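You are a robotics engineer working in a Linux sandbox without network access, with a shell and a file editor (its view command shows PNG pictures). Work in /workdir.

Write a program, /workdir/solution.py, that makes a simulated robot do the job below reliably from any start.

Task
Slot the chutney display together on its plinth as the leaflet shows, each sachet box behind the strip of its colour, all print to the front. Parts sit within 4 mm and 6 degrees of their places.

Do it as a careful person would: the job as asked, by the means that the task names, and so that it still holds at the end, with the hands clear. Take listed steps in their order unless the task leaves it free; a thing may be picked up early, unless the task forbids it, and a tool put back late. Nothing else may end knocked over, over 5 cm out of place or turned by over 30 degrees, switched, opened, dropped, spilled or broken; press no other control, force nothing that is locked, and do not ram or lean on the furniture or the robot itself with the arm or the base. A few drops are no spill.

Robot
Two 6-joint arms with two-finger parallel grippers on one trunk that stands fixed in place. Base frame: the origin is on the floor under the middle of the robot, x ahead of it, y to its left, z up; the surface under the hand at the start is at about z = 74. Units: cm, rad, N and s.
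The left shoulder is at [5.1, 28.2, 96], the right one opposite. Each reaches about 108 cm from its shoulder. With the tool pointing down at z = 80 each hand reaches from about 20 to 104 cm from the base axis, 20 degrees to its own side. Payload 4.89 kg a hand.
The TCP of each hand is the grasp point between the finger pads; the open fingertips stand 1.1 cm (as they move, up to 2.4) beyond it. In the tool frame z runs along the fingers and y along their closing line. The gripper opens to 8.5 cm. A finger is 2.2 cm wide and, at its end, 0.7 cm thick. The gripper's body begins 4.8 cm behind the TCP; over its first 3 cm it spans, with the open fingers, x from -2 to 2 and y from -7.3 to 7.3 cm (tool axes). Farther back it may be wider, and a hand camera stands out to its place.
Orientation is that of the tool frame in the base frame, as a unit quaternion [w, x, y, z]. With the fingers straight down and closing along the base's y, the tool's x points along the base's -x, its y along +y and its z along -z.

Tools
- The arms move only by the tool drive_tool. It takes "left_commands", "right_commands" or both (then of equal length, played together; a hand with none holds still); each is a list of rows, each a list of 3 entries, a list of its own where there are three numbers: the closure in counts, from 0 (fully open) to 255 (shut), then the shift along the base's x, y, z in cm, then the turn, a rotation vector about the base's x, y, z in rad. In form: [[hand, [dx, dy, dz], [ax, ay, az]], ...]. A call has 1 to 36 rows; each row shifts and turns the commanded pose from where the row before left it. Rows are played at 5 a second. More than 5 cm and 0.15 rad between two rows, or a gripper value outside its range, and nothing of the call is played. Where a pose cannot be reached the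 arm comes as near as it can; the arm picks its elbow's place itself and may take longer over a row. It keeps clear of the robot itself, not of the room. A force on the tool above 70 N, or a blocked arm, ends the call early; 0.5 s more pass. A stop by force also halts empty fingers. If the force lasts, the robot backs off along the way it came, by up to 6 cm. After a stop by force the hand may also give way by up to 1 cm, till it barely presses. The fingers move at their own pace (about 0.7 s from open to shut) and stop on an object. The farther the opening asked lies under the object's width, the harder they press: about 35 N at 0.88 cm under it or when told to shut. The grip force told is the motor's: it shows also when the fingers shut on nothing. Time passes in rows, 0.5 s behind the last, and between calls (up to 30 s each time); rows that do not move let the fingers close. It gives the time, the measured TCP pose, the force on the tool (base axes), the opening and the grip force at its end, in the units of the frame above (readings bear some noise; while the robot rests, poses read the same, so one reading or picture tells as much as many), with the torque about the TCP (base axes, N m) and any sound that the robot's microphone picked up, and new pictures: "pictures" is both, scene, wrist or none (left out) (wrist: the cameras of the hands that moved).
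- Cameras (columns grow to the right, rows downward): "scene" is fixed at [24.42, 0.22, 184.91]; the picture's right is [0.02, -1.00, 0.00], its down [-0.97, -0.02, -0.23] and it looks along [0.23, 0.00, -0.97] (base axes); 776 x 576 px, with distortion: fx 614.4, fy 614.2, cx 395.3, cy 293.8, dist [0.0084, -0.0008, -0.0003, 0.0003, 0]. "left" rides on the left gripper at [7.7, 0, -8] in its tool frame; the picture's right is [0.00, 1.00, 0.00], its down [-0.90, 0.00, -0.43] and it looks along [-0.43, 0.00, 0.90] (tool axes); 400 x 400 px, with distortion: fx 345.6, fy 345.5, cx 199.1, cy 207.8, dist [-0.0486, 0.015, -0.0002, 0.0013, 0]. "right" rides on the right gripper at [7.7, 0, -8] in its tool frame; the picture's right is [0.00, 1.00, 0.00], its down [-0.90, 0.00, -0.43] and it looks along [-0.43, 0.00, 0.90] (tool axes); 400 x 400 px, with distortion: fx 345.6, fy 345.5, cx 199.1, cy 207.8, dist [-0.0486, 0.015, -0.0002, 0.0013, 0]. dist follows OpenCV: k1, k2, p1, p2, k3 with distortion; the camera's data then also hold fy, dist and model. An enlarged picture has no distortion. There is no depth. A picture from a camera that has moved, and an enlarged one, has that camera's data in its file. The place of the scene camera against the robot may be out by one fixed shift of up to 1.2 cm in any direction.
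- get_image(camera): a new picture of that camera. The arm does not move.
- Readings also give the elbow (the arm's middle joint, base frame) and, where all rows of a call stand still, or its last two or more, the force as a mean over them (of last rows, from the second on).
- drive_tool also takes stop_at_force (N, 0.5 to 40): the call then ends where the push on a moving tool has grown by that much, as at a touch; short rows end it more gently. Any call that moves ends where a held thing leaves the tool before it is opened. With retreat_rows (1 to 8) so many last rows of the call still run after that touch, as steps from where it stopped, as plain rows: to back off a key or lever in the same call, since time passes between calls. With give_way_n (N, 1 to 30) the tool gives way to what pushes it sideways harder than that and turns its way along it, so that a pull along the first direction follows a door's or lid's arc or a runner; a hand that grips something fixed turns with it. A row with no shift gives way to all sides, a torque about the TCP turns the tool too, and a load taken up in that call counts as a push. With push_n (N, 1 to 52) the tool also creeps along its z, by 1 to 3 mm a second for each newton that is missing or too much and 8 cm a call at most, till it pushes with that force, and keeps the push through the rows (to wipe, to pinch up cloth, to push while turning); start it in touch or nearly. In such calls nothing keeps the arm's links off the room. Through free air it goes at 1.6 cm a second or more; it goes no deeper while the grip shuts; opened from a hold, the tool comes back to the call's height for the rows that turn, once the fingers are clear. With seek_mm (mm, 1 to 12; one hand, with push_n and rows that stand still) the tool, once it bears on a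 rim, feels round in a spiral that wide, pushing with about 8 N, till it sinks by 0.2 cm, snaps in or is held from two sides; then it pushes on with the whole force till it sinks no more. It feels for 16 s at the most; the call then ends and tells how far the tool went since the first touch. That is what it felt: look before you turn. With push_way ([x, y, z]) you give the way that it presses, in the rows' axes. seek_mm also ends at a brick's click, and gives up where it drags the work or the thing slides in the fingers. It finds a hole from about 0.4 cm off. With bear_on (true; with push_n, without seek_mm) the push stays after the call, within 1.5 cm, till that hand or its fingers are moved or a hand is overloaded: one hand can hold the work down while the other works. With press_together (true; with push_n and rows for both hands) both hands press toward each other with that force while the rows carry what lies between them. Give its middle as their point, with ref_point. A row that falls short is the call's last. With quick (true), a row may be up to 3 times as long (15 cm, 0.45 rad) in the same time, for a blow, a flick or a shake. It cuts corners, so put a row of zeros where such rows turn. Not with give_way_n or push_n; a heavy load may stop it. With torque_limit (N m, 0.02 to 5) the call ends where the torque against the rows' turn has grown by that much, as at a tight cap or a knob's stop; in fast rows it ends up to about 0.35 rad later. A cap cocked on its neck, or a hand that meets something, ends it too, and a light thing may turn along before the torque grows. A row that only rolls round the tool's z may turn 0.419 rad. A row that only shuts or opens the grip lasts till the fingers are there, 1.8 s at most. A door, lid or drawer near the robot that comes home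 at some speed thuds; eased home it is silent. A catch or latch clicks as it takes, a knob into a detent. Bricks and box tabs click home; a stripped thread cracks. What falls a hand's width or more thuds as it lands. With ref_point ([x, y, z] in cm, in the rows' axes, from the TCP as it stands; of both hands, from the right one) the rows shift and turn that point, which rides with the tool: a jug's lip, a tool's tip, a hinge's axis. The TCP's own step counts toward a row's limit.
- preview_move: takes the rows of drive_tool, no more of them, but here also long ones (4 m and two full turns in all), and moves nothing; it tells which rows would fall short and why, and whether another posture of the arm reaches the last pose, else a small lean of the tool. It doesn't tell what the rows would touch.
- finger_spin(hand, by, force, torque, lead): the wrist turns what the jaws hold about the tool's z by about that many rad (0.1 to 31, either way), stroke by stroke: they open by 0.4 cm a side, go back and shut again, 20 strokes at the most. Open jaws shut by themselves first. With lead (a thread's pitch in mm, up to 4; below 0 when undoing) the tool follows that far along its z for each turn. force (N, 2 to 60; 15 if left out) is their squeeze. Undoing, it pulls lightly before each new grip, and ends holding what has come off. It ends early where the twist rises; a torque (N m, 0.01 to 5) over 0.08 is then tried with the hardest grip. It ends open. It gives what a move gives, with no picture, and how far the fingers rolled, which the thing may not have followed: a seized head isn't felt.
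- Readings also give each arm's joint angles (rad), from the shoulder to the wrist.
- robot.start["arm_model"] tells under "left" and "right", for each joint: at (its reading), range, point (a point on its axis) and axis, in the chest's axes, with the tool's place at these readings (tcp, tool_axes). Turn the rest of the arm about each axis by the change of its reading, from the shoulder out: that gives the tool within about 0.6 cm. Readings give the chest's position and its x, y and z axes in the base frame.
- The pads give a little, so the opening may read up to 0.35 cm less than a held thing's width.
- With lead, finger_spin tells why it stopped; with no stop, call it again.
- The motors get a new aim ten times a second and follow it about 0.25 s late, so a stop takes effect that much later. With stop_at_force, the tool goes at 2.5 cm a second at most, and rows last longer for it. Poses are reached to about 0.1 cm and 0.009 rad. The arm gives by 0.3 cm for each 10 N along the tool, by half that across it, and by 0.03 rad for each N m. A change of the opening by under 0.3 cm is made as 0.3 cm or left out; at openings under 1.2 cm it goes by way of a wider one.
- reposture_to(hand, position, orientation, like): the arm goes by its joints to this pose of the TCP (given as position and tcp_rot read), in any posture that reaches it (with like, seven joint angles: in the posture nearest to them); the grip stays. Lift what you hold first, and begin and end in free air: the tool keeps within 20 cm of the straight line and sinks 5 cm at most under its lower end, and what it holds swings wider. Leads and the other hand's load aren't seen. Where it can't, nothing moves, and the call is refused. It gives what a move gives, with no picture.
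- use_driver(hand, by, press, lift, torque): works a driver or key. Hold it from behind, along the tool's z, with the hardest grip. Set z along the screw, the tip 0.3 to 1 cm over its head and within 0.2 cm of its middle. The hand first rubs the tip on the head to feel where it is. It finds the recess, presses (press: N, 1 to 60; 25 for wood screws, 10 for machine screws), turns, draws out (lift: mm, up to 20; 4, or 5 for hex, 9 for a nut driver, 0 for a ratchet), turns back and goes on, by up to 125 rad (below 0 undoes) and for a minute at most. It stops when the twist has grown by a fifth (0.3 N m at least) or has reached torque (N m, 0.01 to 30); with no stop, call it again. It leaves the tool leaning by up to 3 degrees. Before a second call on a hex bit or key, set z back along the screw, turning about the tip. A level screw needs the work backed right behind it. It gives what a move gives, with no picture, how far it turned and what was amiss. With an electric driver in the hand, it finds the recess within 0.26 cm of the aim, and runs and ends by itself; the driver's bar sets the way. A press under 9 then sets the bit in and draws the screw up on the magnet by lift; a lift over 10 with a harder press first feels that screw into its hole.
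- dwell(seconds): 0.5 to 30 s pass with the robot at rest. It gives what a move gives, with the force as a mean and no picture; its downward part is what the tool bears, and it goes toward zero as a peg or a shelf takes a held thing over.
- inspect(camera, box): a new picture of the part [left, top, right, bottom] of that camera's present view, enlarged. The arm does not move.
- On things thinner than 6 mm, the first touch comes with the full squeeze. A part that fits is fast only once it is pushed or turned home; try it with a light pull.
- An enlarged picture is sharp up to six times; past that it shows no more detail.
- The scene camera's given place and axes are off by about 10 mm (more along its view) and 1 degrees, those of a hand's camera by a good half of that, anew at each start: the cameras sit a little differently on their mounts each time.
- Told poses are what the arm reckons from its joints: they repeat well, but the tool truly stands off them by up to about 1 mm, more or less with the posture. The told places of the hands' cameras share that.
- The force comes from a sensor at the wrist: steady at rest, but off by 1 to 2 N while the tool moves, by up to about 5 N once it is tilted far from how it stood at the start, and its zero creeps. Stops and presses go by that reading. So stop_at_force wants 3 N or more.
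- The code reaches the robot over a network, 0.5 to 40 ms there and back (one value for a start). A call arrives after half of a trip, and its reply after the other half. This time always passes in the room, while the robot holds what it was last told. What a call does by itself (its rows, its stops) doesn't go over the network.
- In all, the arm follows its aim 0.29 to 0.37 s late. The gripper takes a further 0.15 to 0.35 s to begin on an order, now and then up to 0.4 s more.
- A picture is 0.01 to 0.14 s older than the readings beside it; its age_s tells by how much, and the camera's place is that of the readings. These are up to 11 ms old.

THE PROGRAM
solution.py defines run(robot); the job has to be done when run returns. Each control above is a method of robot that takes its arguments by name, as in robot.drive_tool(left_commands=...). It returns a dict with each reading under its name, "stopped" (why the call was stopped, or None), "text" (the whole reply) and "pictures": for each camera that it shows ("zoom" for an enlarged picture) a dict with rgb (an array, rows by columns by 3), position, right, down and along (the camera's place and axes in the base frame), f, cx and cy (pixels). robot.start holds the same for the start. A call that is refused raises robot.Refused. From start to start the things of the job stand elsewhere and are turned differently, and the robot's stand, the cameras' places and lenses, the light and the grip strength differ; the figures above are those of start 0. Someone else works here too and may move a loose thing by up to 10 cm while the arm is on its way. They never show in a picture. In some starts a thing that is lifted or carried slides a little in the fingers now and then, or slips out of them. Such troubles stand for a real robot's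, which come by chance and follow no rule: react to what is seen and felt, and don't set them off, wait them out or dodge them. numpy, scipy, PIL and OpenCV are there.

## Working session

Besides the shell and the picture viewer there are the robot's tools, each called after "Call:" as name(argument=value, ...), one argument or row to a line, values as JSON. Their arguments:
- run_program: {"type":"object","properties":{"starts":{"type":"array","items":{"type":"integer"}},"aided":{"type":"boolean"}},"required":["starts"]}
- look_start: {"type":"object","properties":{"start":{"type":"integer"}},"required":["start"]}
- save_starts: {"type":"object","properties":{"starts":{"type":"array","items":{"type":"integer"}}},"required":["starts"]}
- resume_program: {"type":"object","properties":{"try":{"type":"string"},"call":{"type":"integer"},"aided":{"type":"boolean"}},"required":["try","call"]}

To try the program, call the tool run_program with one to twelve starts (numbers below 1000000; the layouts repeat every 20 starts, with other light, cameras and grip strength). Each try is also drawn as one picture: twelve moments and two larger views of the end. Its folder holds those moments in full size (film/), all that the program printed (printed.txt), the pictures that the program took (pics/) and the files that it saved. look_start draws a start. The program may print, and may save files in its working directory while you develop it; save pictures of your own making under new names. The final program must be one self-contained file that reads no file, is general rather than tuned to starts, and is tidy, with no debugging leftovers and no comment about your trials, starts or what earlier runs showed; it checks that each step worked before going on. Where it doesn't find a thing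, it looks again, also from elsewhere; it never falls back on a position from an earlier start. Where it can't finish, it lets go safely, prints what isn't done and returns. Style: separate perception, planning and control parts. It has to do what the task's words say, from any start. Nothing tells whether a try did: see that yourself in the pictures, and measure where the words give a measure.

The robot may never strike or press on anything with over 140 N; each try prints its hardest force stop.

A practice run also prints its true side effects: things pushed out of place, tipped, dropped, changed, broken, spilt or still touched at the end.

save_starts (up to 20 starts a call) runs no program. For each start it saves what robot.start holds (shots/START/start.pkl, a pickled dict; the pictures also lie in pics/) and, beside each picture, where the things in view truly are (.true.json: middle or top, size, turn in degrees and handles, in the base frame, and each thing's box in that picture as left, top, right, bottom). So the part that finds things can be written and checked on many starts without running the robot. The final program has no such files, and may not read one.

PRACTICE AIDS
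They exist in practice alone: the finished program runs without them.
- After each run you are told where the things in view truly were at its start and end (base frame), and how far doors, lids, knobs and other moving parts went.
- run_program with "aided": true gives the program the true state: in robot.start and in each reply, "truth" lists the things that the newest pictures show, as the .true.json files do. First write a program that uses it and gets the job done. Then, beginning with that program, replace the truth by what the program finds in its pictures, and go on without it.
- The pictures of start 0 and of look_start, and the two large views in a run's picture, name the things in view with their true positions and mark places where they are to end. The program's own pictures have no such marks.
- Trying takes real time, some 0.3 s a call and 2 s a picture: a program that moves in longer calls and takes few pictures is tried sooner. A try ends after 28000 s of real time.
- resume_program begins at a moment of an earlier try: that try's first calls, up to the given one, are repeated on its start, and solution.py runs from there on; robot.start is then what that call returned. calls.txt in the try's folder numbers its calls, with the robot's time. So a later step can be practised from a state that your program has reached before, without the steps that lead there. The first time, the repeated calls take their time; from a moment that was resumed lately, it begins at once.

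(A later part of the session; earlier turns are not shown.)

```bash
cd /workdir && cat src/30_perception.py
```

```text
# ======================================================================================
# Perception
# ======================================================================================

# Ranges of hue (degrees) and saturation, once the table top is balanced to grey.
COLOURS = {
    "maroon": (-6, 18, 0.26, 0.56),
    "red": (-4, 14, 0.50, 1.1),
    "orange": (17, 30, 0.57, 1.1),
    "gold": (35, 52, 0.58, 1.1),
    "yellow": (43, 60, 0.66, 1.1),
    "green": (72, 155, 0.20, 1.1),
    "purple": (275, 345, 0.15, 1.1),
    "cream": (22, 62, 0.085, 0.27),
}
MIN_CONTRAST = 0.06
PIXEL_NOISE = 0.8


def table_tint(rgb):
    """The commonest nearly grey colour in a picture of the table."""
    pixels = rgb[::4, ::4].reshape(-1, 3) + 1.0
    pixels = pixels[(pixels.min(1) > 40) & (pixels.max(1) < 250)]
    chroma = np.log(pixels / pixels[:, [1]])
    middle = np.array([-0.05, 0.0, 0.1])
    for radius in (0.25, 0.15, 0.1, 0.07):
        distance = np.linalg.norm(chroma - middle, axis=1)
        middle = np.median(chroma[distance <= max(radius, np.percentile(distance, 5))], axis=0)
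    return np.exp(middle)


def colour_likeness(hsv, colour):
    hue_from, hue_to, sat_from, sat_to = COLOURS[colour]
    hue, saturation, value = cv2.split(hsv)
    hue_off = np.abs((hue - (hue_from + hue_to) / 2 + 180) % 360 - 180) - (hue_to - hue_from) / 2
    sat_off = np.maximum((sat_from - saturation) / (0.3 * sat_from), (saturation - sat_to) / 0.1)
    return np.clip(0.5 - hue_off / 8, 0, 1) * np.clip(0.5 - sat_off, 0, 1) * np.clip(value / 8 - 1, 0, 1)


def sample(image, pixels):
    """The image's values at an array (rows, columns, 2) of pixels."""
    pixels = pixels.astype(np.float32)
    return cv2.remap(image, pixels[..., 0], pixels[..., 1], cv2.INTER_CUBIC, borderMode=cv2.BORDER_REPLICATE)


def disc(radius):
    return cv2.getStructuringElement(cv2.MORPH_ELLIPSE, (2 * radius + 1,) * 2)


class Joint:
    """One link in a chain of poses. With a spread (3 shifts, 3 turns) a fit may change it."""

    def __init__(self, T, spread=None):
        self.T = T.copy()
        self.loosen(spread)

    def loosen(self, spread):
        """Takes the present value as what is expected, give or take the spread."""
        self.prior = self.T.copy()
        self.spread = None if spread is None else np.maximum(np.array(spread, float), 1e-5)


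def chain_pose(chain):
    T = np.eye(4)
    for joint in chain:
        T = T @ joint.T
    return T


class Body:
    """A shape of one colour at the end of a chain of poses. A holder may hide its foot."""

    def __init__(self, shape, colour, *chain, sunk=0.0):
        self.shape, self.colour, self.chain = shape, colour, chain
        self.exposed = shape.points[:, 2] > sunk if sunk else np.ones(len(shape.points), bool)

    @property
    def pose(self):
        return chain_pose(self.chain)

    @property
    def centre(self):
        return apply(self.pose, self.shape.centre)

    @property
    def corners(self):
        return apply(self.pose, self.shape.corners)


class View:
    """A picture of a hand camera. Its chain is the told pose and the error of the mount.

    The screens are the robot's own parts that may stand in the picture. Without a tint, the
    camera's colour cast is taken from the picture itself.
    """

    def __init__(self, picture, mount, screens=(), tint=None):
        self.focal = np.array([picture["f"], picture.get("fy", picture["f"])])
        self.middle = np.array([picture["cx"], picture["cy"]])
        self.lens = np.array([[self.focal[0], 0, self.middle[0]], [0, self.focal[1], self.middle[1]], [0, 0, 1]])
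        told = pose_from_axes(*(picture[key] for key in ("position", "right", "down", "along")))
        self.chain = (Joint(pose(told[:3, 3], turn_of(told))), mount)
        self.screens = list(screens)
        self.tint = table_tint(picture["rgb"]) if tint is None else tint
        image = cv2.GaussianBlur(picture["rgb"].astype(np.float32), (0, 0), 0.6) / np.float32(self.tint)
        self.size = np.array(image.shape[1::-1])
        if "dist" in picture:
            maps = cv2.initUndistortRectifyMap(self.lens, np.array(picture["dist"], float), None, self.lens,
                                               image.shape[1::-1], cv2.CV_32FC1)
            image = np.maximum(sample(image, np.dstack(maps)), 0)
        self.image = image
        self.hsv = cv2.cvtColor(cv2.GaussianBlur(image, (0, 0), 0.7), cv2.COLOR_RGB2HSV)
        self._likeness = {}

    @property
    def pose(self):
        return chain_pose(self.chain)

    @property
    def eye(self):
        return self.pose[:3, 3]

    def project(self, points):
        """Pixels of points in the base frame."""
        local = apply(inverse(self.pose), points)
        return self.middle + self.focal * local[..., :2] / np.maximum(local[..., 2:], 0.1)

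    def cast(self, pixels, height):
        """The points at this height that the pixels show."""
        rays = np.column_stack([(pixels - self.middle) / self.focal, np.ones(len(pixels))]) @ self.pose[:3, :3].T
        return self.eye + rays * (height - self.eye[2]) / np.minimum(rays[:, 2:], -0.05)

    def frames(self, pixels, margin=3):
        return np.all((pixels > margin) & (pixels < self.size - 1 - margin), axis=-1)

    def sees(self, points, bodies=()):
        """Which points are in the picture with neither a gripper nor one of the bodies before them."""
        seen = self.frames(self.project(points))
        for body in list(bodies) + self.screens:
            if seen.any():
                back = inverse(body.pose)
                seen[seen] = ~body.shape.hides(apply(back, points[seen]), apply(back, self.eye))
        return seen

    def likeness(self, colour):
        """How well each pixel fits the colour, from 0 to 1."""
        if colour not in self._likeness:
            self._likeness[colour] = colour_likeness(self.hsv, colour)
        return self._likeness[colour]


def facing_edges(shape, eye, focal):
    """Which edge points face an eye given in the shape's frame, and which of them are on the outline."""
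    to_eye = eye - shape.points
    distance = np.linalg.norm(to_eye, axis=1)
    to_eye /= distance[:, None]
    facing = np.column_stack([(normal * to_eye).sum(1) for normal in (shape.first, shape.second)])
    outline = facing.min(1) <= 0
    keep = (facing.max(1) > 0) & (np.abs((shape.tangents * to_eye).sum(1)) < 0.96)
    # A crease beside a face seen edge-on cannot be told from the outline next to it.
    return keep & (outline | (facing.min(1) > 1.5 * distance / focal / shape.thickness)), outline


class Matches:
    """A body's visible edge points in one view, each paired with an edge found in the picture."""

    STEP = 0.5

    def __init__(self, view, body, scene, reach):
        self.view, self.body = view, body
        shape, T = body.shape, body.pose
        points = apply(T, shape.points)
        keep, outline = facing_edges(shape, apply(inverse(T), view.eye), view.focal[0])
        keep &= body.exposed
        keep[keep] = view.sees(points[keep], [body] + [other for other in scene if other is not body])
        self.count = int(keep.sum())
        self.local = shape.points[keep]
        self.found = np.zeros(self.count, bool)
        self.pixels = view.project(points[keep])
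        along, outward = (view.project(apply(T, self.local + 0.05 * way[keep])) - self.pixels
                          for way in (shape.tangents, shape.first + shape.second))
        along /= np.maximum(np.linalg.norm(along, axis=1, keepdims=True), 1e-9)
        self.normals = along[:, ::-1] * (1, -1)
        self.normals[(self.normals * outward).sum(1) < 0] *= -1
        if self.count:
            self._find_edges(along, outline[keep, None], shape.painted[keep, None], reach)

    def _find_edges(self, along, outline, painted, reach):
        offsets = np.arange(-reach - 1.5, reach + 1.6, self.STEP)
        line = self.pixels[:, None] + offsets[:, None] * self.normals[:, None]
        profile = np.mean([sample(self.view.image, line + k * along[:, None]) for k in (-1.2, 0, 1.2)], axis=0)
        change = profile[:, 4:] - profile[:, :-4]
        slope = np.linalg.norm(change, axis=2) / (profile.mean(axis=(1, 2))[:, None] + 30)
        before, peak, after = slope[:, :-2], slope[:, 1:-1], slope[:, 2:]
        offsets, line = offsets[3:-3], line[:, 3:-3]
        inside, outside = (np.clip(sample(self.view.likeness(self.body.colour), line + k * self.normals[:, None]), 0, 1)
                           for k in (-2.2, 2.2))
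        possible = ~painted | (np.where(outline, inside, np.maximum(inside, outside)) > 0.15)
        typical = np.where(outline, inside * (1 - outside), np.minimum(inside, outside))
        merit = peak / (peak + 0.2) * (0.5 + typical) * np.exp(-(offsets / reach) ** 2)
        merit *= possible & (peak >= before) & (peak > after) & (peak > MIN_CONTRAST)
        best = merit.argmax(1)
        at = np.arange(self.count), best
        self.found = merit[at] > 0
        bend = np.minimum(before[at] - 2 * peak[at] + after[at], -1e-9)
        offset = offsets[best] + self.STEP * np.clip((before[at] - after[at]) / (2 * bend), -0.5, 0.5)
        self.pixels = self.pixels + offset[:, None] * self.normals
        self.trust = np.where(self.found, peak[at] / (peak[at] + 0.1), 0)

    def misfit(self, points=None):
        """How many pixels each edge point lies off its edge."""
        points = apply(self.body.pose, self.local) if points is None else points
        return ((self.view.project(points) - self.pixels) * self.normals).sum(1)

    @property
    def hits(self):
        pixels_per_cm = self.view.focal[0] / np.linalg.norm(apply(self.body.pose, self.local) - self.view.eye, axis=1)
        return int((self.found & (np.abs(self.misfit()) < np.maximum(1.2, 0.07 * pixels_per_cm))).sum())

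    def equations(self, columns, scale):
        """Normal equations for the free joints, with outliers weighed down."""
        points = apply(self.body.pose, self.local)
        misfit = self.misfit(points)
        slope = np.column_stack([(self.misfit(points + 0.01 * e) - misfit) / 0.01 for e in np.eye(3)])
        J = np.zeros((self.count, 6 * len(columns)))
        for chain, sign in ((self.body.chain, 1), (self.view.chain, -1)):
            for k, joint in enumerate(chain):
                if joint in columns:
                    F = chain_pose(chain[:k + 1])
                    turning = np.cross(points - F[:3, 3], slope)
                    J[:, columns[joint]] += sign * np.hstack([slope @ F[:3, :3], turning @ F[:3, :3]])
        weight = self.trust / (1 + (misfit / scale) ** 2) ** 2 / PIXEL_NOISE ** 2
        return J.T @ (J * weight[:, None]), J.T @ (misfit * weight)


def fit(views, bodies, scene=(), reaches=(4, 3, 2, 2), only=None):
    """Moves all free joints, or only the one, so that the bodies' edges lie on those in the views.

    Each round looks for edges within its reach, in pixels. The scene holds further bodies that
    may hide them. Returns the last round's matches.
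    """
    chains = [thing.chain for thing in list(views) + list(bodies)]
    free = dict.fromkeys(joint for chain in chains for joint in chain
                         if joint.spread is not None and only in (None, joint))
    columns = {joint: slice(6 * k, 6 * k + 6) for k, joint in enumerate(free)}
    scene = list(dict.fromkeys(list(bodies) + list(scene)))
    for reach in reaches:
        matches = [Matches(view, body, scene, reach) for view in views for body in bodies]
        for _ in range(3 if free else 0):
            H = np.diag(np.concatenate([joint.spread ** -2 for joint in free]))
            g = H @ np.concatenate([difference(joint.prior, joint.T) for joint in free])
            for match in matches:
                if match.count:
                    dH, dg = match.equations(columns, 0.6 * reach)
                    H, g = H + dH, g + dg
            step = -np.linalg.solve(H, g)
            for joint, column in columns.items():
                joint.T = joint.T @ pose(*step[column].reshape(2, 3))
    return matches


def support(matches, *bodies, view=None):
    """The share of the bodies' visible edge points that lie on edges, and their number."""
    own = [match for match in matches if match.body in bodies and view in (None, match.view)]
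    hits = sum(match.hits for match in own)
    return hits / max(1, sum(match.count for match in own)), hits


def fit_with_display(views, body, display, scene):
    """Fits the display and a body that may have slid or turned on the second joint of its chain.

    The first view shows the body from the side.
    """
    joint, start = body.chain[1], body.chain[1].T
    fit(views, display, scene + [body], (7, 5, 3))
    results = []
    for turn in (None, 0, 0.2, -0.2, 0.45, -0.45):
        joint.T = start @ pose(turn=(0, turn or 0, 0))
        if turn is not None:
            fit(views[:1], [body], scene, (22, 16, 12, 9), only=joint)
            fit(views, [body], scene, (14, 10), only=joint)
        matches = fit(views, [body], scene, (7, 5, 3, 2), only=joint)
        results.append((min(support(matches, body, view=view)[0] for view in views), joint.T))
        if results[-1][0] > 0.8:
            break
    if len(results) > 1: log("   hypotheses", np.array([r[0] for r in results]))  #DEV
    joint.T = max(results, key=lambda result: result[0])[1]
    return fit(views, display + [body], scene, (4, 3, 2, 2))


def edge_maps(view, colour, slack):
    """For 8 directions, how near each pixel is to an edge of that direction beside the colour."""
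    image = np.log(cv2.GaussianBlur(view.image, (0, 0), 0.8) + 25)
    gx, gy = (cv2.Sobel(image, cv2.CV_32F, *order) / 8 for order in ((1, 0), (0, 1)))
    xx, yy, xy = (gx * gx).sum(2), (gy * gy).sum(2), (gx * gy).sum(2)
    direction = np.arctan2(2 * xy, xx - yy) / 2
    strength = np.clip(np.sqrt(xx + yy) / 0.05 - 0.3, 0, 1) * cv2.dilate(view.likeness(colour), disc(3))
    maps = []
    for k in range(8):
        response = cv2.GaussianBlur(strength * np.cos(direction - k * np.pi / 8) ** 12, (0, 0), 1.0)
        graded = (cv2.dilate(response, disc(slack)) + cv2.dilate(response, disc(slack // 2))) / 2
        maps.append(np.pad(graded, 1))
    return np.array(maps, np.float32)


def candidates(view, pattern, slack=5, count=8):
    """Likely poses of a body that lies like the pattern, anywhere and turned any way."""
    shape, colour, rest = pattern.shape, pattern.colour, pattern.pose
    anchor = apply(rest, shape.anchor)
    mask = cv2.morphologyEx((view.likeness(colour) > 0.4).astype(np.uint8), cv2.MORPH_OPEN, disc(1))
    spots = view.cast(np.argwhere(cv2.dilate(mask, disc(2))[::2, ::2])[:, ::-1] * 2.0, anchor[2])
    pitch = 0.12 * slack
    spots = np.unique(np.round(spots[:, :2] / pitch), axis=0) * pitch
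    spots = spots[np.linalg.norm(spots - view.eye[:2], axis=1) < 55]
    maps = edge_maps(view, colour, slack)
    camera = view.lens @ inverse(view.pose)[:3]
    tiles = np.floor(spots / 10)
    found = []
    for tile in np.unique(tiles, axis=0):
        group = spots[(tiles == tile).all(1)]
        middle = group.mean(0)
        moves = ((group - middle) @ camera[:, :2].T).astype(np.float32)
        for yaw in np.arange(-np.pi, np.pi, 0.014 * slack):
            T = upright(*middle, 0, yaw) @ shifted(rest, (-anchor[0], -anchor[1], 0))
            keep = facing_edges(shape, apply(inverse(T), view.eye), view.focal[0])[0]
            keep = np.flatnonzero(keep & shape.painted & pattern.exposed)
            keep = keep[np.linspace(0, len(keep) - 1, 60).astype(int)]
            points = apply(T, shape.points[keep])
            along = view.project(points + 0.05 * shape.tangents[keep] @ T[:3, :3].T) - view.project(points)
            bins = np.round(np.arctan2(-along[:, 0], along[:, 1]) * 8 / np.pi).astype(int) % 8
            rays = moves[:, None] + (points @ camera[:, :3].T + camera[:, 3]).astype(np.float32)
            pixels = np.clip(rays[..., :2] / np.maximum(rays[..., 2:], 1) + 1.5, 0, view.size + 1).astype(int)
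            scores = maps[bins, pixels[..., 1], pixels[..., 0]].mean(1)
            for best in np.argsort(-scores)[:3]:
                found.append((scores[best], shifted(T, (*(group[best] - middle), 0))))
    poses = []
    for score, T in sorted(found, key=lambda entry: -entry[0]):
        if score < 0.2 or len(poses) == count:
            break
        if not any(same_spot(shape, T, other, 1.2) for other in poses):
            poses.append(T)
    return poses


def same_spot(shape, first, second, margin):
    """Whether the shape fills the same room at both poses, whichever way round."""
    a, b = apply(first, shape.corners), apply(second, shape.corners)
    if shape is RIB:
        return np.linalg.norm(a - b, axis=1).max() < margin
    return np.linalg.norm(a[:, None] - b, axis=2).min(1).max() < margin


def coverage(view, body, scene):
    """The share of the body's visible painted surface near its edges that has its colour."""
    shape = body.shape
    rim, normals = np.vstack([shape.points] * 2), np.vstack([shape.first, shape.second])
    points = rim - 0.15 * np.vstack([shape.second, shape.first])
    facing = ((apply(inverse(body.pose), view.eye) - points) * normals).sum(1) > 0
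    points = apply(body.pose, points[facing & shape.paint(*points.T) & np.tile(body.exposed, 2)])
    points = points[view.sees(points, set(scene) | {body})]
    if not len(points):
        return 0.0
    return float(np.mean(sample(cv2.dilate(view.likeness(body.colour), disc(1)), view.project(points)[None]) > 0.3))


def print_share(view, body, scene):
    """The share of print on the long face that the view sees, and whether that is the face towards -y.

    None where the view shows too little of either face.
    """
    x0, x1, z0, z1 = body.shape.print_area
    eye = apply(inverse(body.pose), view.eye) - (0, 0, (z0 + z1) / 2)
    front = eye[1] < 0
    face = body.shape.prisms[0]
    x, z = np.meshgrid(np.linspace(x0, x1, 90), np.linspace(z0, z1, 14))
    y = face.lower[1] if front else face.upper[1]
    points = apply(body.pose, np.column_stack([x.ravel(), np.full(x.size, y), z.ravel()]))
    seen = view.sees(points, scene)
    if abs(eye[1]) < 0.22 * np.linalg.norm(eye) or seen.mean() < 0.4:
        return None
    colours = np.log(np.maximum(sample(view.image, view.project(points[seen])[None])[0], 0) + 10)
    chroma = colours - colours.mean(1, keepdims=True)
    plain = np.median(chroma, axis=0)
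    odd = np.linalg.norm(chroma - plain, axis=1) > 0.05 + 0.3 * np.linalg.norm(plain)
    return float(odd.mean()), front


def lies_loose(shape):
    """How far a first guess at the pose of a part that stands somewhere may be out."""
    lean = 0.002 if shape in (TREAD, BOX) else 0.04 if shape is FLAG else 0.02
    return [1.0, 1.0, 0.08, lean, 0.02 if shape is FLAG else 0.002, 0.1]


def confirmed(views, matches, body, scene):
    """Whether each view bears the fitted body out by its edges and its colour."""
    for view in views:
        share, hits = support(matches, body, view=view)
        if share < 0.6 or hits < 15 or coverage(view, body, scene) < 0.72:
            return False
    return True


def well_shown(view, body):
    """Whether most of the body is in the picture, and more of it than an edge."""
    shape = body.shape
    eye = unit(apply(inverse(body.pose), view.eye) - shape.centre)
    size = shape.upper - shape.lower
    breadth = np.abs(eye) @ (size.prod() / size) / size.max()
    return breadth > 1.2 and view.sees(apply(body.pose, shape.points[shape.painted])).mean() > 0.75


def stored(part, T):
    """A loose body of this part's sort in its holder."""
    return Body(part.kind.shape, part.colour, Joint(T, lies_loose(part.kind.shape)), sunk=part.kind.sunk)


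def held(part, tool, in_hand):
    """The part as a body between the pads, where it may slide and swing."""
    slide = (0.5, 0.015, 0.5, 0.03 if part.kind is TREADS else 0.006, 0.05, 0.005)
    shape = SQUEEZED_BOX if part.kind is BOXES else part.kind.shape
    return Body(shape, part.colour, Joint(tool), Joint(np.eye(4), slide), Joint(in_hand))


def find(view, wanted, table, scene):
    """The bodies that the view shows and that are not in the scene yet, the clearest first.

    wanted lists parts, each with how many of its sort there are at the most.
    """
    guesses = {stored(part, T): most for part, most in wanted
               for T in candidates(view, stored(part, upright(0, 0, table + part.kind.rest)), count=8 * most)}
    found, rating = [], {}
    while True:
        known = list(scene) + found
        for guess in list(guesses):
            if guess not in rating:
                matches = fit([view], [guess], known, (7, 5, 3, 2))
                share, hits = support(matches, guess)
                good = hits > 35 and well_shown(view, guess) and confirmed([view], matches, guess, known)
                rating[guess] = share * (1 - 10 / hits) if good else 0
            alike = sum(other.shape is guess.shape and other.colour == guess.colour for other in found)
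            if alike >= guesses[guess] or any(overlaps(guess, other) for other in known):
                del guesses[guess]
        best = max(guesses, key=rating.get, default=None)
        if best is None or rating[best] < 0.68:
            return found
        found.append(best)
        rating = {guess: rating[guess] for guess in guesses if np.linalg.norm(guess.centre - best.centre) > 20}


def overlaps(first, second):
    """Whether two bodies claim the same room."""
    if np.linalg.norm(first.centre - second.centre) > first.shape.radius + second.shape.radius:
        return False
    points = apply(inverse(second.pose) @ first.pose, first.shape.points)
    return np.mean(second.shape.distance(points) < 0.6) > 0.15


def face_plinth_forward(views, plinth):
    """Turns the plinth's pose round if its flag hole shows at the opposite corner."""
    holes = np.array([[apply(plinth.pose @ turn, (FLAG_HOLE[0] + dx, FLAG_HOLE[1], PLINTH_TOP - 0.1))
                       for dx in (0, -2.2)] for turn in (np.eye(4), HALF_TURN)])
    darkening = np.zeros(2)
    for view in views:
        brightness = sample(view.hsv[..., 2], view.project(holes))
        darkening += view.sees(holes[:, 0]) * (1 - brightness[:, 0] / np.maximum(brightness[:, 1], 1))
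    log("   hole", darkening)  #DEV
    if darkening[1] > darkening[0]:
        plinth.chain[0].T = plinth.pose @ HALF_TURN


def calibrate(views, mount, plinth):
    """Fits a camera's mount and the plinth to views from all round, the last of them from close by.

    Returns whether they agree.
    """
    mount.loosen([0.8, 0.8, 1.5, 0.02, 0.02, 0.02])
    plinth.chain[0].loosen([2, 2, 0.5, 0.0005, 0.0005, 0.1])
    fit(views[:-1], [plinth], reaches=(30, 24, 18, 14, 10, 8, 6, 4, 3))
    for view in views:
        view.chain[0].loosen([0.04] * 3 + [0.0008] * 3)
    matches = fit(views, [plinth], reaches=(8, 5, 3, 2, 2))
    dump("calibrate", views[-1:], matches); log("   support", ["%.2f/%d" % support(matches, plinth, view=v) for v in views], [pose6(inverse(v.chain[0].prior) @ v.chain[0].T)[:19] for v in views])  #DEV
    agreed = all(support(matches, plinth, view=view)[0] > 0.65 for view in views)
    mount.loosen(None)
    face_plinth_forward(views, plinth)
    return agreed


def find_plinth(view, table):
    """The plinth as a camera that is not calibrated yet shows it, or None."""
    rated = []
    for T in candidates(view, Body(PLINTH, "maroon", Joint(upright(0, 0, table))), slack=9, count=4):
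        guess = Body(PLINTH, "maroon", Joint(T, [2, 2, 2, 0.02, 0.02, 0.1]))
        share, hits = support(fit([view], [guess], reaches=(16, 12, 8, 5, 3, 2)), guess)
        if share > 0.7 and hits > 150:
            rated.append((share * hits, guess.pose))
    if not rated:
        return None
    T = max(rated, key=lambda entry: entry[0])[1]
    return Body(PLINTH, "maroon", Joint(upright(*T[:2, 3], table, yaw_of(T))))


def follow_display(view, display):
    """Moves the display, plinth first, to where the view shows it. Returns whether it does show it."""
    joint = display[0].chain[0]
    rated = [(0.7, False, joint.T)]
    for T in candidates(view, display[0], slack=9, count=6):
        joint.T = T if T[:3, 0] @ rated[0][2][:3, 0] > 0 else T @ HALF_TURN
        joint.loosen([2, 2, 0.05, 0.0005, 0.0005, 0.1])
        share, hits = support(fit([view], display, reaches=(16, 12, 8, 5, 3, 2), only=joint), *display)
        rated.append((share * (hits > 150), True, joint.T))
    _, found, joint.T = max(rated, key=lambda entry: entry[0])
    return found


def refit(views, bodies, scene, reaches):
    """Measures loose bodies anew. Returns those that the views bear out; the others keep their poses."""
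    for body in bodies:
        body.chain[0].loosen(lies_loose(body.shape))
    matches = fit(views, bodies, scene, reaches)
    dump("refit", views, matches); log("   support", ["%.2f/%d/%.2f" % (*support(matches, b, view=v), coverage(v, b, scene)) for b in bodies for v in views])  #DEV
    found = [body for body in bodies if confirmed(views, matches, body, scene)]
    for body in bodies:
        if body not in found:
            body.chain[0].T = body.chain[0].prior
    return found


def face_print_forward(view, body, scene):
    """Turns the body's pose round if its print is on the face towards +y. Returns whether it could tell."""
    seen = print_share(view, body, scene)
    log("   print", seen)  #DEV
    if seen is None:
        return False
    share, front = seen
    if (share > 0.04) != front and body.shape is not FLAG:
        body.chain[0].T = body.pose @ HALF_TURN
    return True


def sits(body, place):
    """Whether the body is at the place, well within what the job allows."""
    shape, T = body.shape, inverse(place) @ body.pose
    foot = shape.points[shape.points[:, 2] < 0.01]
    return (np.linalg.norm((apply(T, shape.centre) - shape.centre)[:2]) < 0.28
            and np.abs(apply(T, foot)[:, 2]).max() < 0.28 and np.linalg.norm(turn_of(T)) < np.radians(4))
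```

```bash
cd /workdir && cat src/40_planning.py src/50_control.py
```

```text
# ======================================================================================
# Planning
# ======================================================================================

FULLY_OPEN = 8.53
POINTING_DOWN = pose(turn=(0, np.pi, 0))
CAMERA_PLACE = np.array([7.7, 0.0, -8.0])
CAMERA_SLANT = np.radians(25.5)  # between the camera's line of sight and the fingers
CAMERA = Shape([block((6.3, 10.5), (-2.0, 2.0), (-12.0, -6.8))], spacing=1.0)
HOVER = 1.5  # a part is lined up this far over where it first touches the display
DRIVE_STEP = np.array([0.1, 0.1, 0.1, np.radians(0.5)])  # of x, y, z and heading


def finger_reach(opening):
    """How far the fingertips stand beyond the TCP."""
    return np.interp(opening, (3.5, 4.6, 5.8, FULLY_OPEN), (2.4, 2.25, 2.0, 1.2))


@functools.lru_cache(maxsize=None)
def gripper_shape(opening):
    """The gripper in the tool frame."""
    pad, tip = opening / 2, finger_reach(opening)
    knuckle, level = min(6.4 + 0.3 * pad, 7.2), -6.0 - 0.6 * pad
    finger = np.array([(pad, tip), (pad + 0.65, tip), (pad + 0.7, tip - 0.55), (pad + 1.3, tip - 0.7),
                       (pad + 1.3, tip - 3.6), (pad, tip - 3.6)])
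    link = np.array([(pad, tip - 3.6), (pad + 1.3, tip - 3.6), (pad + 3.0, tip - 4.3), (knuckle, level),
                     (knuckle, level - 0.8), (3.5, -9.5), (0.4, -8.0)])
    prisms = [Prism(outline * (side, 1), 0, -half, half)
              for outline, half in ((finger, 1.1), (link, 1.95)) for side in (1, -1)]
    return Shape(prisms + [block((-2, 2), (-3, 3), (-7.5, -4.8)), block((-3.8, 3.8), (-4.3, 4.3), (-26, -7.5))])


def tool_pose(position, heading=0.0, tilt=(0.0, 0.0)):
    """The tool pointing down with its camera looking along the heading, then tilted about a level axis."""
    return pose(position, (*tilt, 0)) @ upright(0, 0, 0, heading) @ POINTING_DOWN


def tool_angles(T):
    """The heading and the tilt of a tool pose, as one array."""
    axis = np.cross(-UP, T[:3, 2])
    tilt = axis / max(np.linalg.norm(axis), 1e-9) * np.arccos(np.clip(-T[2, 2], -1, 1))
    return np.r_[yaw_of(pose(turn=-tilt) @ T @ POINTING_DOWN), tilt[:2]]


def viewpoint(target, heading, slant, distance, floor):
    """The tool pose whose camera looks at the target, slanted from the vertical along the heading.

    It stands farther off than the distance where the fingers would else be lower than the floor.
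    """
    across = np.array([np.sin(heading), -np.cos(heading)])
    T = tool_pose((0, 0, 0), heading, across * (slant - CAMERA_SLANT))
    sight = np.array([np.sin(slant) * np.cos(heading), np.sin(slant) * np.sin(heading), -np.cos(slant)])
    from_camera = -T[:3, :3] @ CAMERA_PLACE
    distance = max(distance, (floor + 2 - target[2] - from_camera[2]) / np.cos(slant))
    return shifted(T, target - distance * sight + from_camera)


def inspection_poses(body, floor):
    """Tool poses that show a part's top and one of its long faces, best first."""
    heading = wrap(2 * yaw_of(body.pose) + np.pi) / 2
    choices = ((0, 22), (0, 16), (0, -20), (40, 25), (-40, 25), (90, 10), (-90, 10))
    return [viewpoint(body.centre, heading + np.radians(turn), np.radians(slant), 34, floor) for turn, slant in choices]


def watching_poses(side, part, place, plinth_yaw, floor):
    """Tool poses from which the arm on this side sees a part go into its place, best first."""
    target = apply(place, part.kind.shape.centre * (1, 1, 0.6)) + 0.5 * part.kind.entry * UP
    slant = np.radians(58 if part.kind in (HEADERS, FLAGS) else 50)
    angles = (72, 85, 95) if part.kind is RIBS else (48, 60, 72, 85)
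    return [viewpoint(target, plinth_yaw + np.pi / 2 - side * np.radians(angle), slant, distance, floor)
            for distance in (42, 48) for angle in angles]


@dataclass
class Grasp:
    tool: np.ndarray     # the tool's pose
    in_hand: np.ndarray  # the part's pose in the tool frame once it is gripped
    opening: float
    room: float = 0.0    # between the hand and the nearest other part


def grip_pose(kind, camera_end, lean=0.0):
    """The tool's pose in the part's frame, with the camera over its +x (1) or -x (-1) end.

    The lean is about the part's length, through the fingertips.
    """
    x, y, z = kind.grip
    tips = pose((x * camera_end if x < 0 else x, y, z), (lean, 0, 0))
    return tips @ pose_from_axes(finger_reach(kind.width) * UP, (camera_end, 0, 0), (0, -camera_end, 0), -UP)


def grip_depth(kind):
    """How far the part stands up between the fingers."""
    return (STEP_HEIGHTS[-1] + BOARD if kind is RIBS else kind.shape.upper[2]) - kind.grip[2]


def room_for_hand(tool, opening, obstacles):
    shapes = (gripper_shape(opening), CAMERA)
    return min([gap(shape, tool, body.shape, body.pose) for body in obstacles for shape in shapes], default=np.inf)


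def plan_grasps(kind, body, place, obstacles, side):
    """Ways for the arm on this side to take the body from above and set it at the place, best first.

    Of those with room enough, the plainest comes first, with the camera away from the other arm.
    """
    ways = [(round(kind.width + 2.2, 1), 0, 0)]  # opening, step aside, lean
    if kind is BOXES:
        ways = [(3.9, 0, 0)] + [(3.3, aside, 0) for aside in (0, -0.1, 0.1)]
    elif kind is TREADS:
        ways = [(5.9, 0, 0)] + [(5.4, 0, lean) for lean in (0, 0.1, -0.1, 0.2, -0.2)]
    rated = []
    for rank, (opening, aside, lean) in enumerate(ways):
        for end in (1, -1):
            grip = grip_pose(kind, end, lean)
            tool = body.pose @ pose((0, aside, 0)) @ grip
            if max(abs(tool_angles(T)[0]) for T in (tool, place @ grip)) < np.radians(160):
                grasp = Grasp(tool, inverse(grip), opening, room_for_hand(tool, opening, obstacles))
                inward = side * (place @ grip)[1, 0] < -0.5
                rated.append(((-min(grasp.room, 0.3), rank, inward), grasp))
    return [grasp for _, grasp in sorted(rated, key=lambda entry: entry[0])]


def crowds(board, strip):
    """Whether a taller board leaves the hand no room to take the strip."""
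    return room_for_hand(strip.pose @ grip_pose(STRIPS, 1), 2.7, [board]) < 0.3


def way_in(kind):
    """The poses, relative to its place, by which a part goes in: from where it hovers to just below its seat.

    A rib has little play along its groove. So it goes in by its front corner, well inside the
    groove, is slid up to the groove's end and only then is levelled.
    """
    if kind is not RIBS:
        return [pose((0, 0, z)) for z in (kind.entry + HOVER, kind.entry + 0.5, -0.1)]
    corner = np.array([RIB.lower[0], 0, 0])
    stages = ((0.25, HOVER, 2.5), (0.25, 0.5, 2.5), (0.25, -0.55, 2.5), (-0.15, -0.55, 2.5), (-0.15, -0.55, 0),
              (0, -0.1 - kind.entry, 0))
    return [pose(corner + (x, 0, kind.entry + z), (0, -np.radians(tip), 0)) @ pose(-corner) for x, z, tip in stages]


def highest_near(start, end, radius, obstacles):
    """The highest point of the obstacles within a radius of a level path."""
    way = end[:2] - start[:2]
    highest = -np.inf
    for body in obstacles:
        points = apply(body.pose, body.shape.points)
        share = np.clip((points[:, :2] - start[:2]) @ way / max(way @ way, 1e-9), 0, 1)
        near = np.linalg.norm(points[:, :2] - start[:2] - share[:, None] * way, axis=1) < radius
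        highest = points[near, 2].max(initial=highest)
    return highest


def route(start, goal, height):
    """Poses that lead up to the height, across, and down to the goal."""
    height = max(height, start[2, 3], goal[2, 3])
    return [raised(start, height - start[2, 3]), raised(goal, height - goal[2, 3]), goal]


def whole_steps(start, goal):
    """The tool pose nearest to the goal whose position and heading lie whole steps of the drive from the start's."""
    a, b = (np.r_[T[:3, 3], tool_angles(T)] for T in (start, goal))
    b[:4] = a[:4] + np.round((b - a)[:4] / DRIVE_STEP) * DRIVE_STEP
    return tool_pose(b[:3], b[3], b[4:])


def steps_between(start, goal, pace, turn):
    """Tool poses from start to goal, at most `pace` and `turn` apart; the heading never passes the wrist's limit."""
    a, b = (np.r_[T[:3, 3], tool_angles(T)] for T in (start, goal))
    count = int(np.ceil(max(np.linalg.norm((b - a)[:3]) / pace, np.linalg.norm((b - a)[3:]) / turn) - 1e-6))
    return [tool_pose(p[:3], p[3], p[4:]) for p in np.linspace(a, b, count + 1)[1:]]


# ======================================================================================
# Control
# ======================================================================================

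TRAVEL, CARRY, APPROACH, CREEP = 4.5, 3.0, 0.5, 0.25  # cm a row
COUNTS_PER_CM = 255 / FULLY_OPEN
MOST_ROWS = 36


class Setback(Exception):
    """A step did not work out."""


class OutOfReach(Setback):
    """An arm cannot get to where a step needs it."""


@dataclass
class Load:
    """A part in the hand."""
    part: Part
    body: Body        # rides with the tool
    home: np.ndarray  # where it was taken from

    @property
    def in_hand(self):
        return chain_pose(self.body.chain[1:])


class Arm:
    """One arm with its gripper and its camera. Both arms share the dict of readings."""

    def __init__(self, robot, readings, name):
        self.robot, self.readings, self.name = robot, readings, name
        self.side = 1 if name == "left" else -1
        self.aim = self.pose
        self.closure = 0
        self.load, self.lost_hold = None, False
        self.mount = Joint(np.eye(4))
        self.tint = None
        self.first_view = View(robot.start["pictures"][name], self.mount)
        self.first_pose = self.pose

    @property
    def pose(self):
        w, x, y, z = self.readings[f"{self.name}_tcp_rot"]
        return pose(self.readings[f"{self.name}_position"], Rotation.from_quat([x, y, z, w]).as_rotvec())

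    @property
    def width(self):
        return self.readings[f"{self.name}_width"]

    @property
    def force(self):
        return np.array(self.readings[f"{self.name}_contact_force"])

    def holds(self, width):
        """Whether the fingers press on something this wide."""
        pressing = self.readings[f"{self.name}_grip_force"] > 2 and not self.lost_hold
        return pressing and -min(0.3, 0.6 * width) < self.width - width < 0.3

    def check_load(self):
        """Makes sure that the load is still held, and takes its body along to where the tool is."""
        if not self.holds(self.load.part.kind.width):
            raise Setback("it slipped out of the fingers")
        self.load.body.chain[0].T = self.pose

    def carrying(self, in_hand, goal):
        """The tool pose that brings a held part's foot to the goal's with no further turn."""
        return shifted(self.aim, (goal - self.pose @ in_hand)[:3, 3])

    def _rows(self, goals, pace, turn):
        rows, last = [], self.aim
        for goal in goals:
            for step in steps_between(last, whole_steps(last, goal), pace, turn):
                rows.append([self.closure, (step - last)[:3, 3].tolist(), turn_of(step @ inverse(last)).tolist()])
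                last = step
        return rows, last

    def _still(self, count):
        return [[self.closure, [0, 0, 0], [0, 0, 0]]] * count

    def _play(self, rows, **options):
        for first in range(0, len(rows), MOST_ROWS):
            try:
                reply = self.robot.drive_tool(**{f"{self.name}_commands": rows[first:first + MOST_ROWS]}, **options)
            except self.robot.Refused as refusal:
                raise Setback(f"a move was refused ({refusal})")
            self.readings.update(reply)
            if reply["stopped"]:
                self.lost_hold |= "left the tool" in reply["stopped"]
                log(self.name, "stopped:", reply["stopped"][:70], reply[f"{self.name}_position"], reply[f"{self.name}_contact_force"], self.width)  #DEV
                return False
        return True

    def can_reach(self, goals):
        rows, _ = self._rows(goals, pace=60, turn=0.8)
        return not rows or "short" not in self.robot.preview_move(**{f"{self.name}_commands": rows})["text"]

    def move(self, goals, pace=TRAVEL, guard=None):
        """Goes through the poses, stopping at a touch of `guard` N. Returns whether it got to the last."""
        rows, last = self._rows(goals, pace, turn=0.12)
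        if not rows:
            return True
        finished = self._play(rows + self._still(2), **({"stop_at_force": guard} if guard else {}))
        miss = difference(last, self.pose)
        shift, turn = np.linalg.norm(miss[:3]), np.linalg.norm(miss[3:])
        # The tilt is carried on from the command, so that the drive's rounding of it does not add up.
        tilt = tool_angles(last if turn < 0.03 else self.pose)[1:]
        self.aim = tool_pose(self.pose[:3, 3], tool_angles(self.pose)[0], tilt)
        return finished and shift < 0.6 and turn < 0.03

    def feel_in(self, force):
        """Presses down and feels round in a small spiral for the opening."""
        self._play(self._still(2), push_n=force, push_way=[0, 0, -1], seek_mm=3)
        log("feel", self.readings["text"][:self.readings["text"].find("time")][:300].replace("\n", " "), self.pose[:3, 3] - self.aim[:3, 3])  #DEV
        self.aim = pose(self.pose[:3, 3]) @ pose(turn=turn_of(self.aim))

    def go(self, goals, pace=TRAVEL):
        """A move through free air, which has to arrive."""
        if not self.move(goals, pace):
            raise Setback(f"the {self.name} arm did not get where it was sent")

    def set_opening(self, opening):
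        closure = int(np.clip(round((FULLY_OPEN - opening) * COUNTS_PER_CM), 0, 255))
        if closure != self.closure:
            self.closure, self.lost_hold = closure, False
            self._play(self._still(2))

    def outline(self):
        """The gripper as a body that may hide things."""
        return Body(gripper_shape(round(max(self.width, 0), 1)), None, Joint(self.pose))

    def picture(self, points=None):
        """A new picture, enlarged on the points if these fill only a part of it."""
        if points is not None:
            pixels = self.first_view.project(apply(self.first_pose @ inverse(self.pose), points))
            size = self.first_view.size
            half = max(np.ptp(pixels, axis=0).max() / 2 + 18, 70)
            if half < 0.43 * size.min():
                middle = np.clip((pixels.min(0) + pixels.max(0)) / 2, half, size - half)
                box = [int(value) for value in np.r_[middle - half, middle + half]]
                return truth_note(self.robot.inspect(camera=self.name, box=box))["pictures"]["zoom"]  #DEV
                return self.robot.inspect(camera=self.name, box=box)["pictures"]["zoom"]
        return truth_note(self.robot.get_image(camera=self.name))["pictures"][self.name]  #DEV
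        return self.robot.get_image(camera=self.name)["pictures"][self.name]
```

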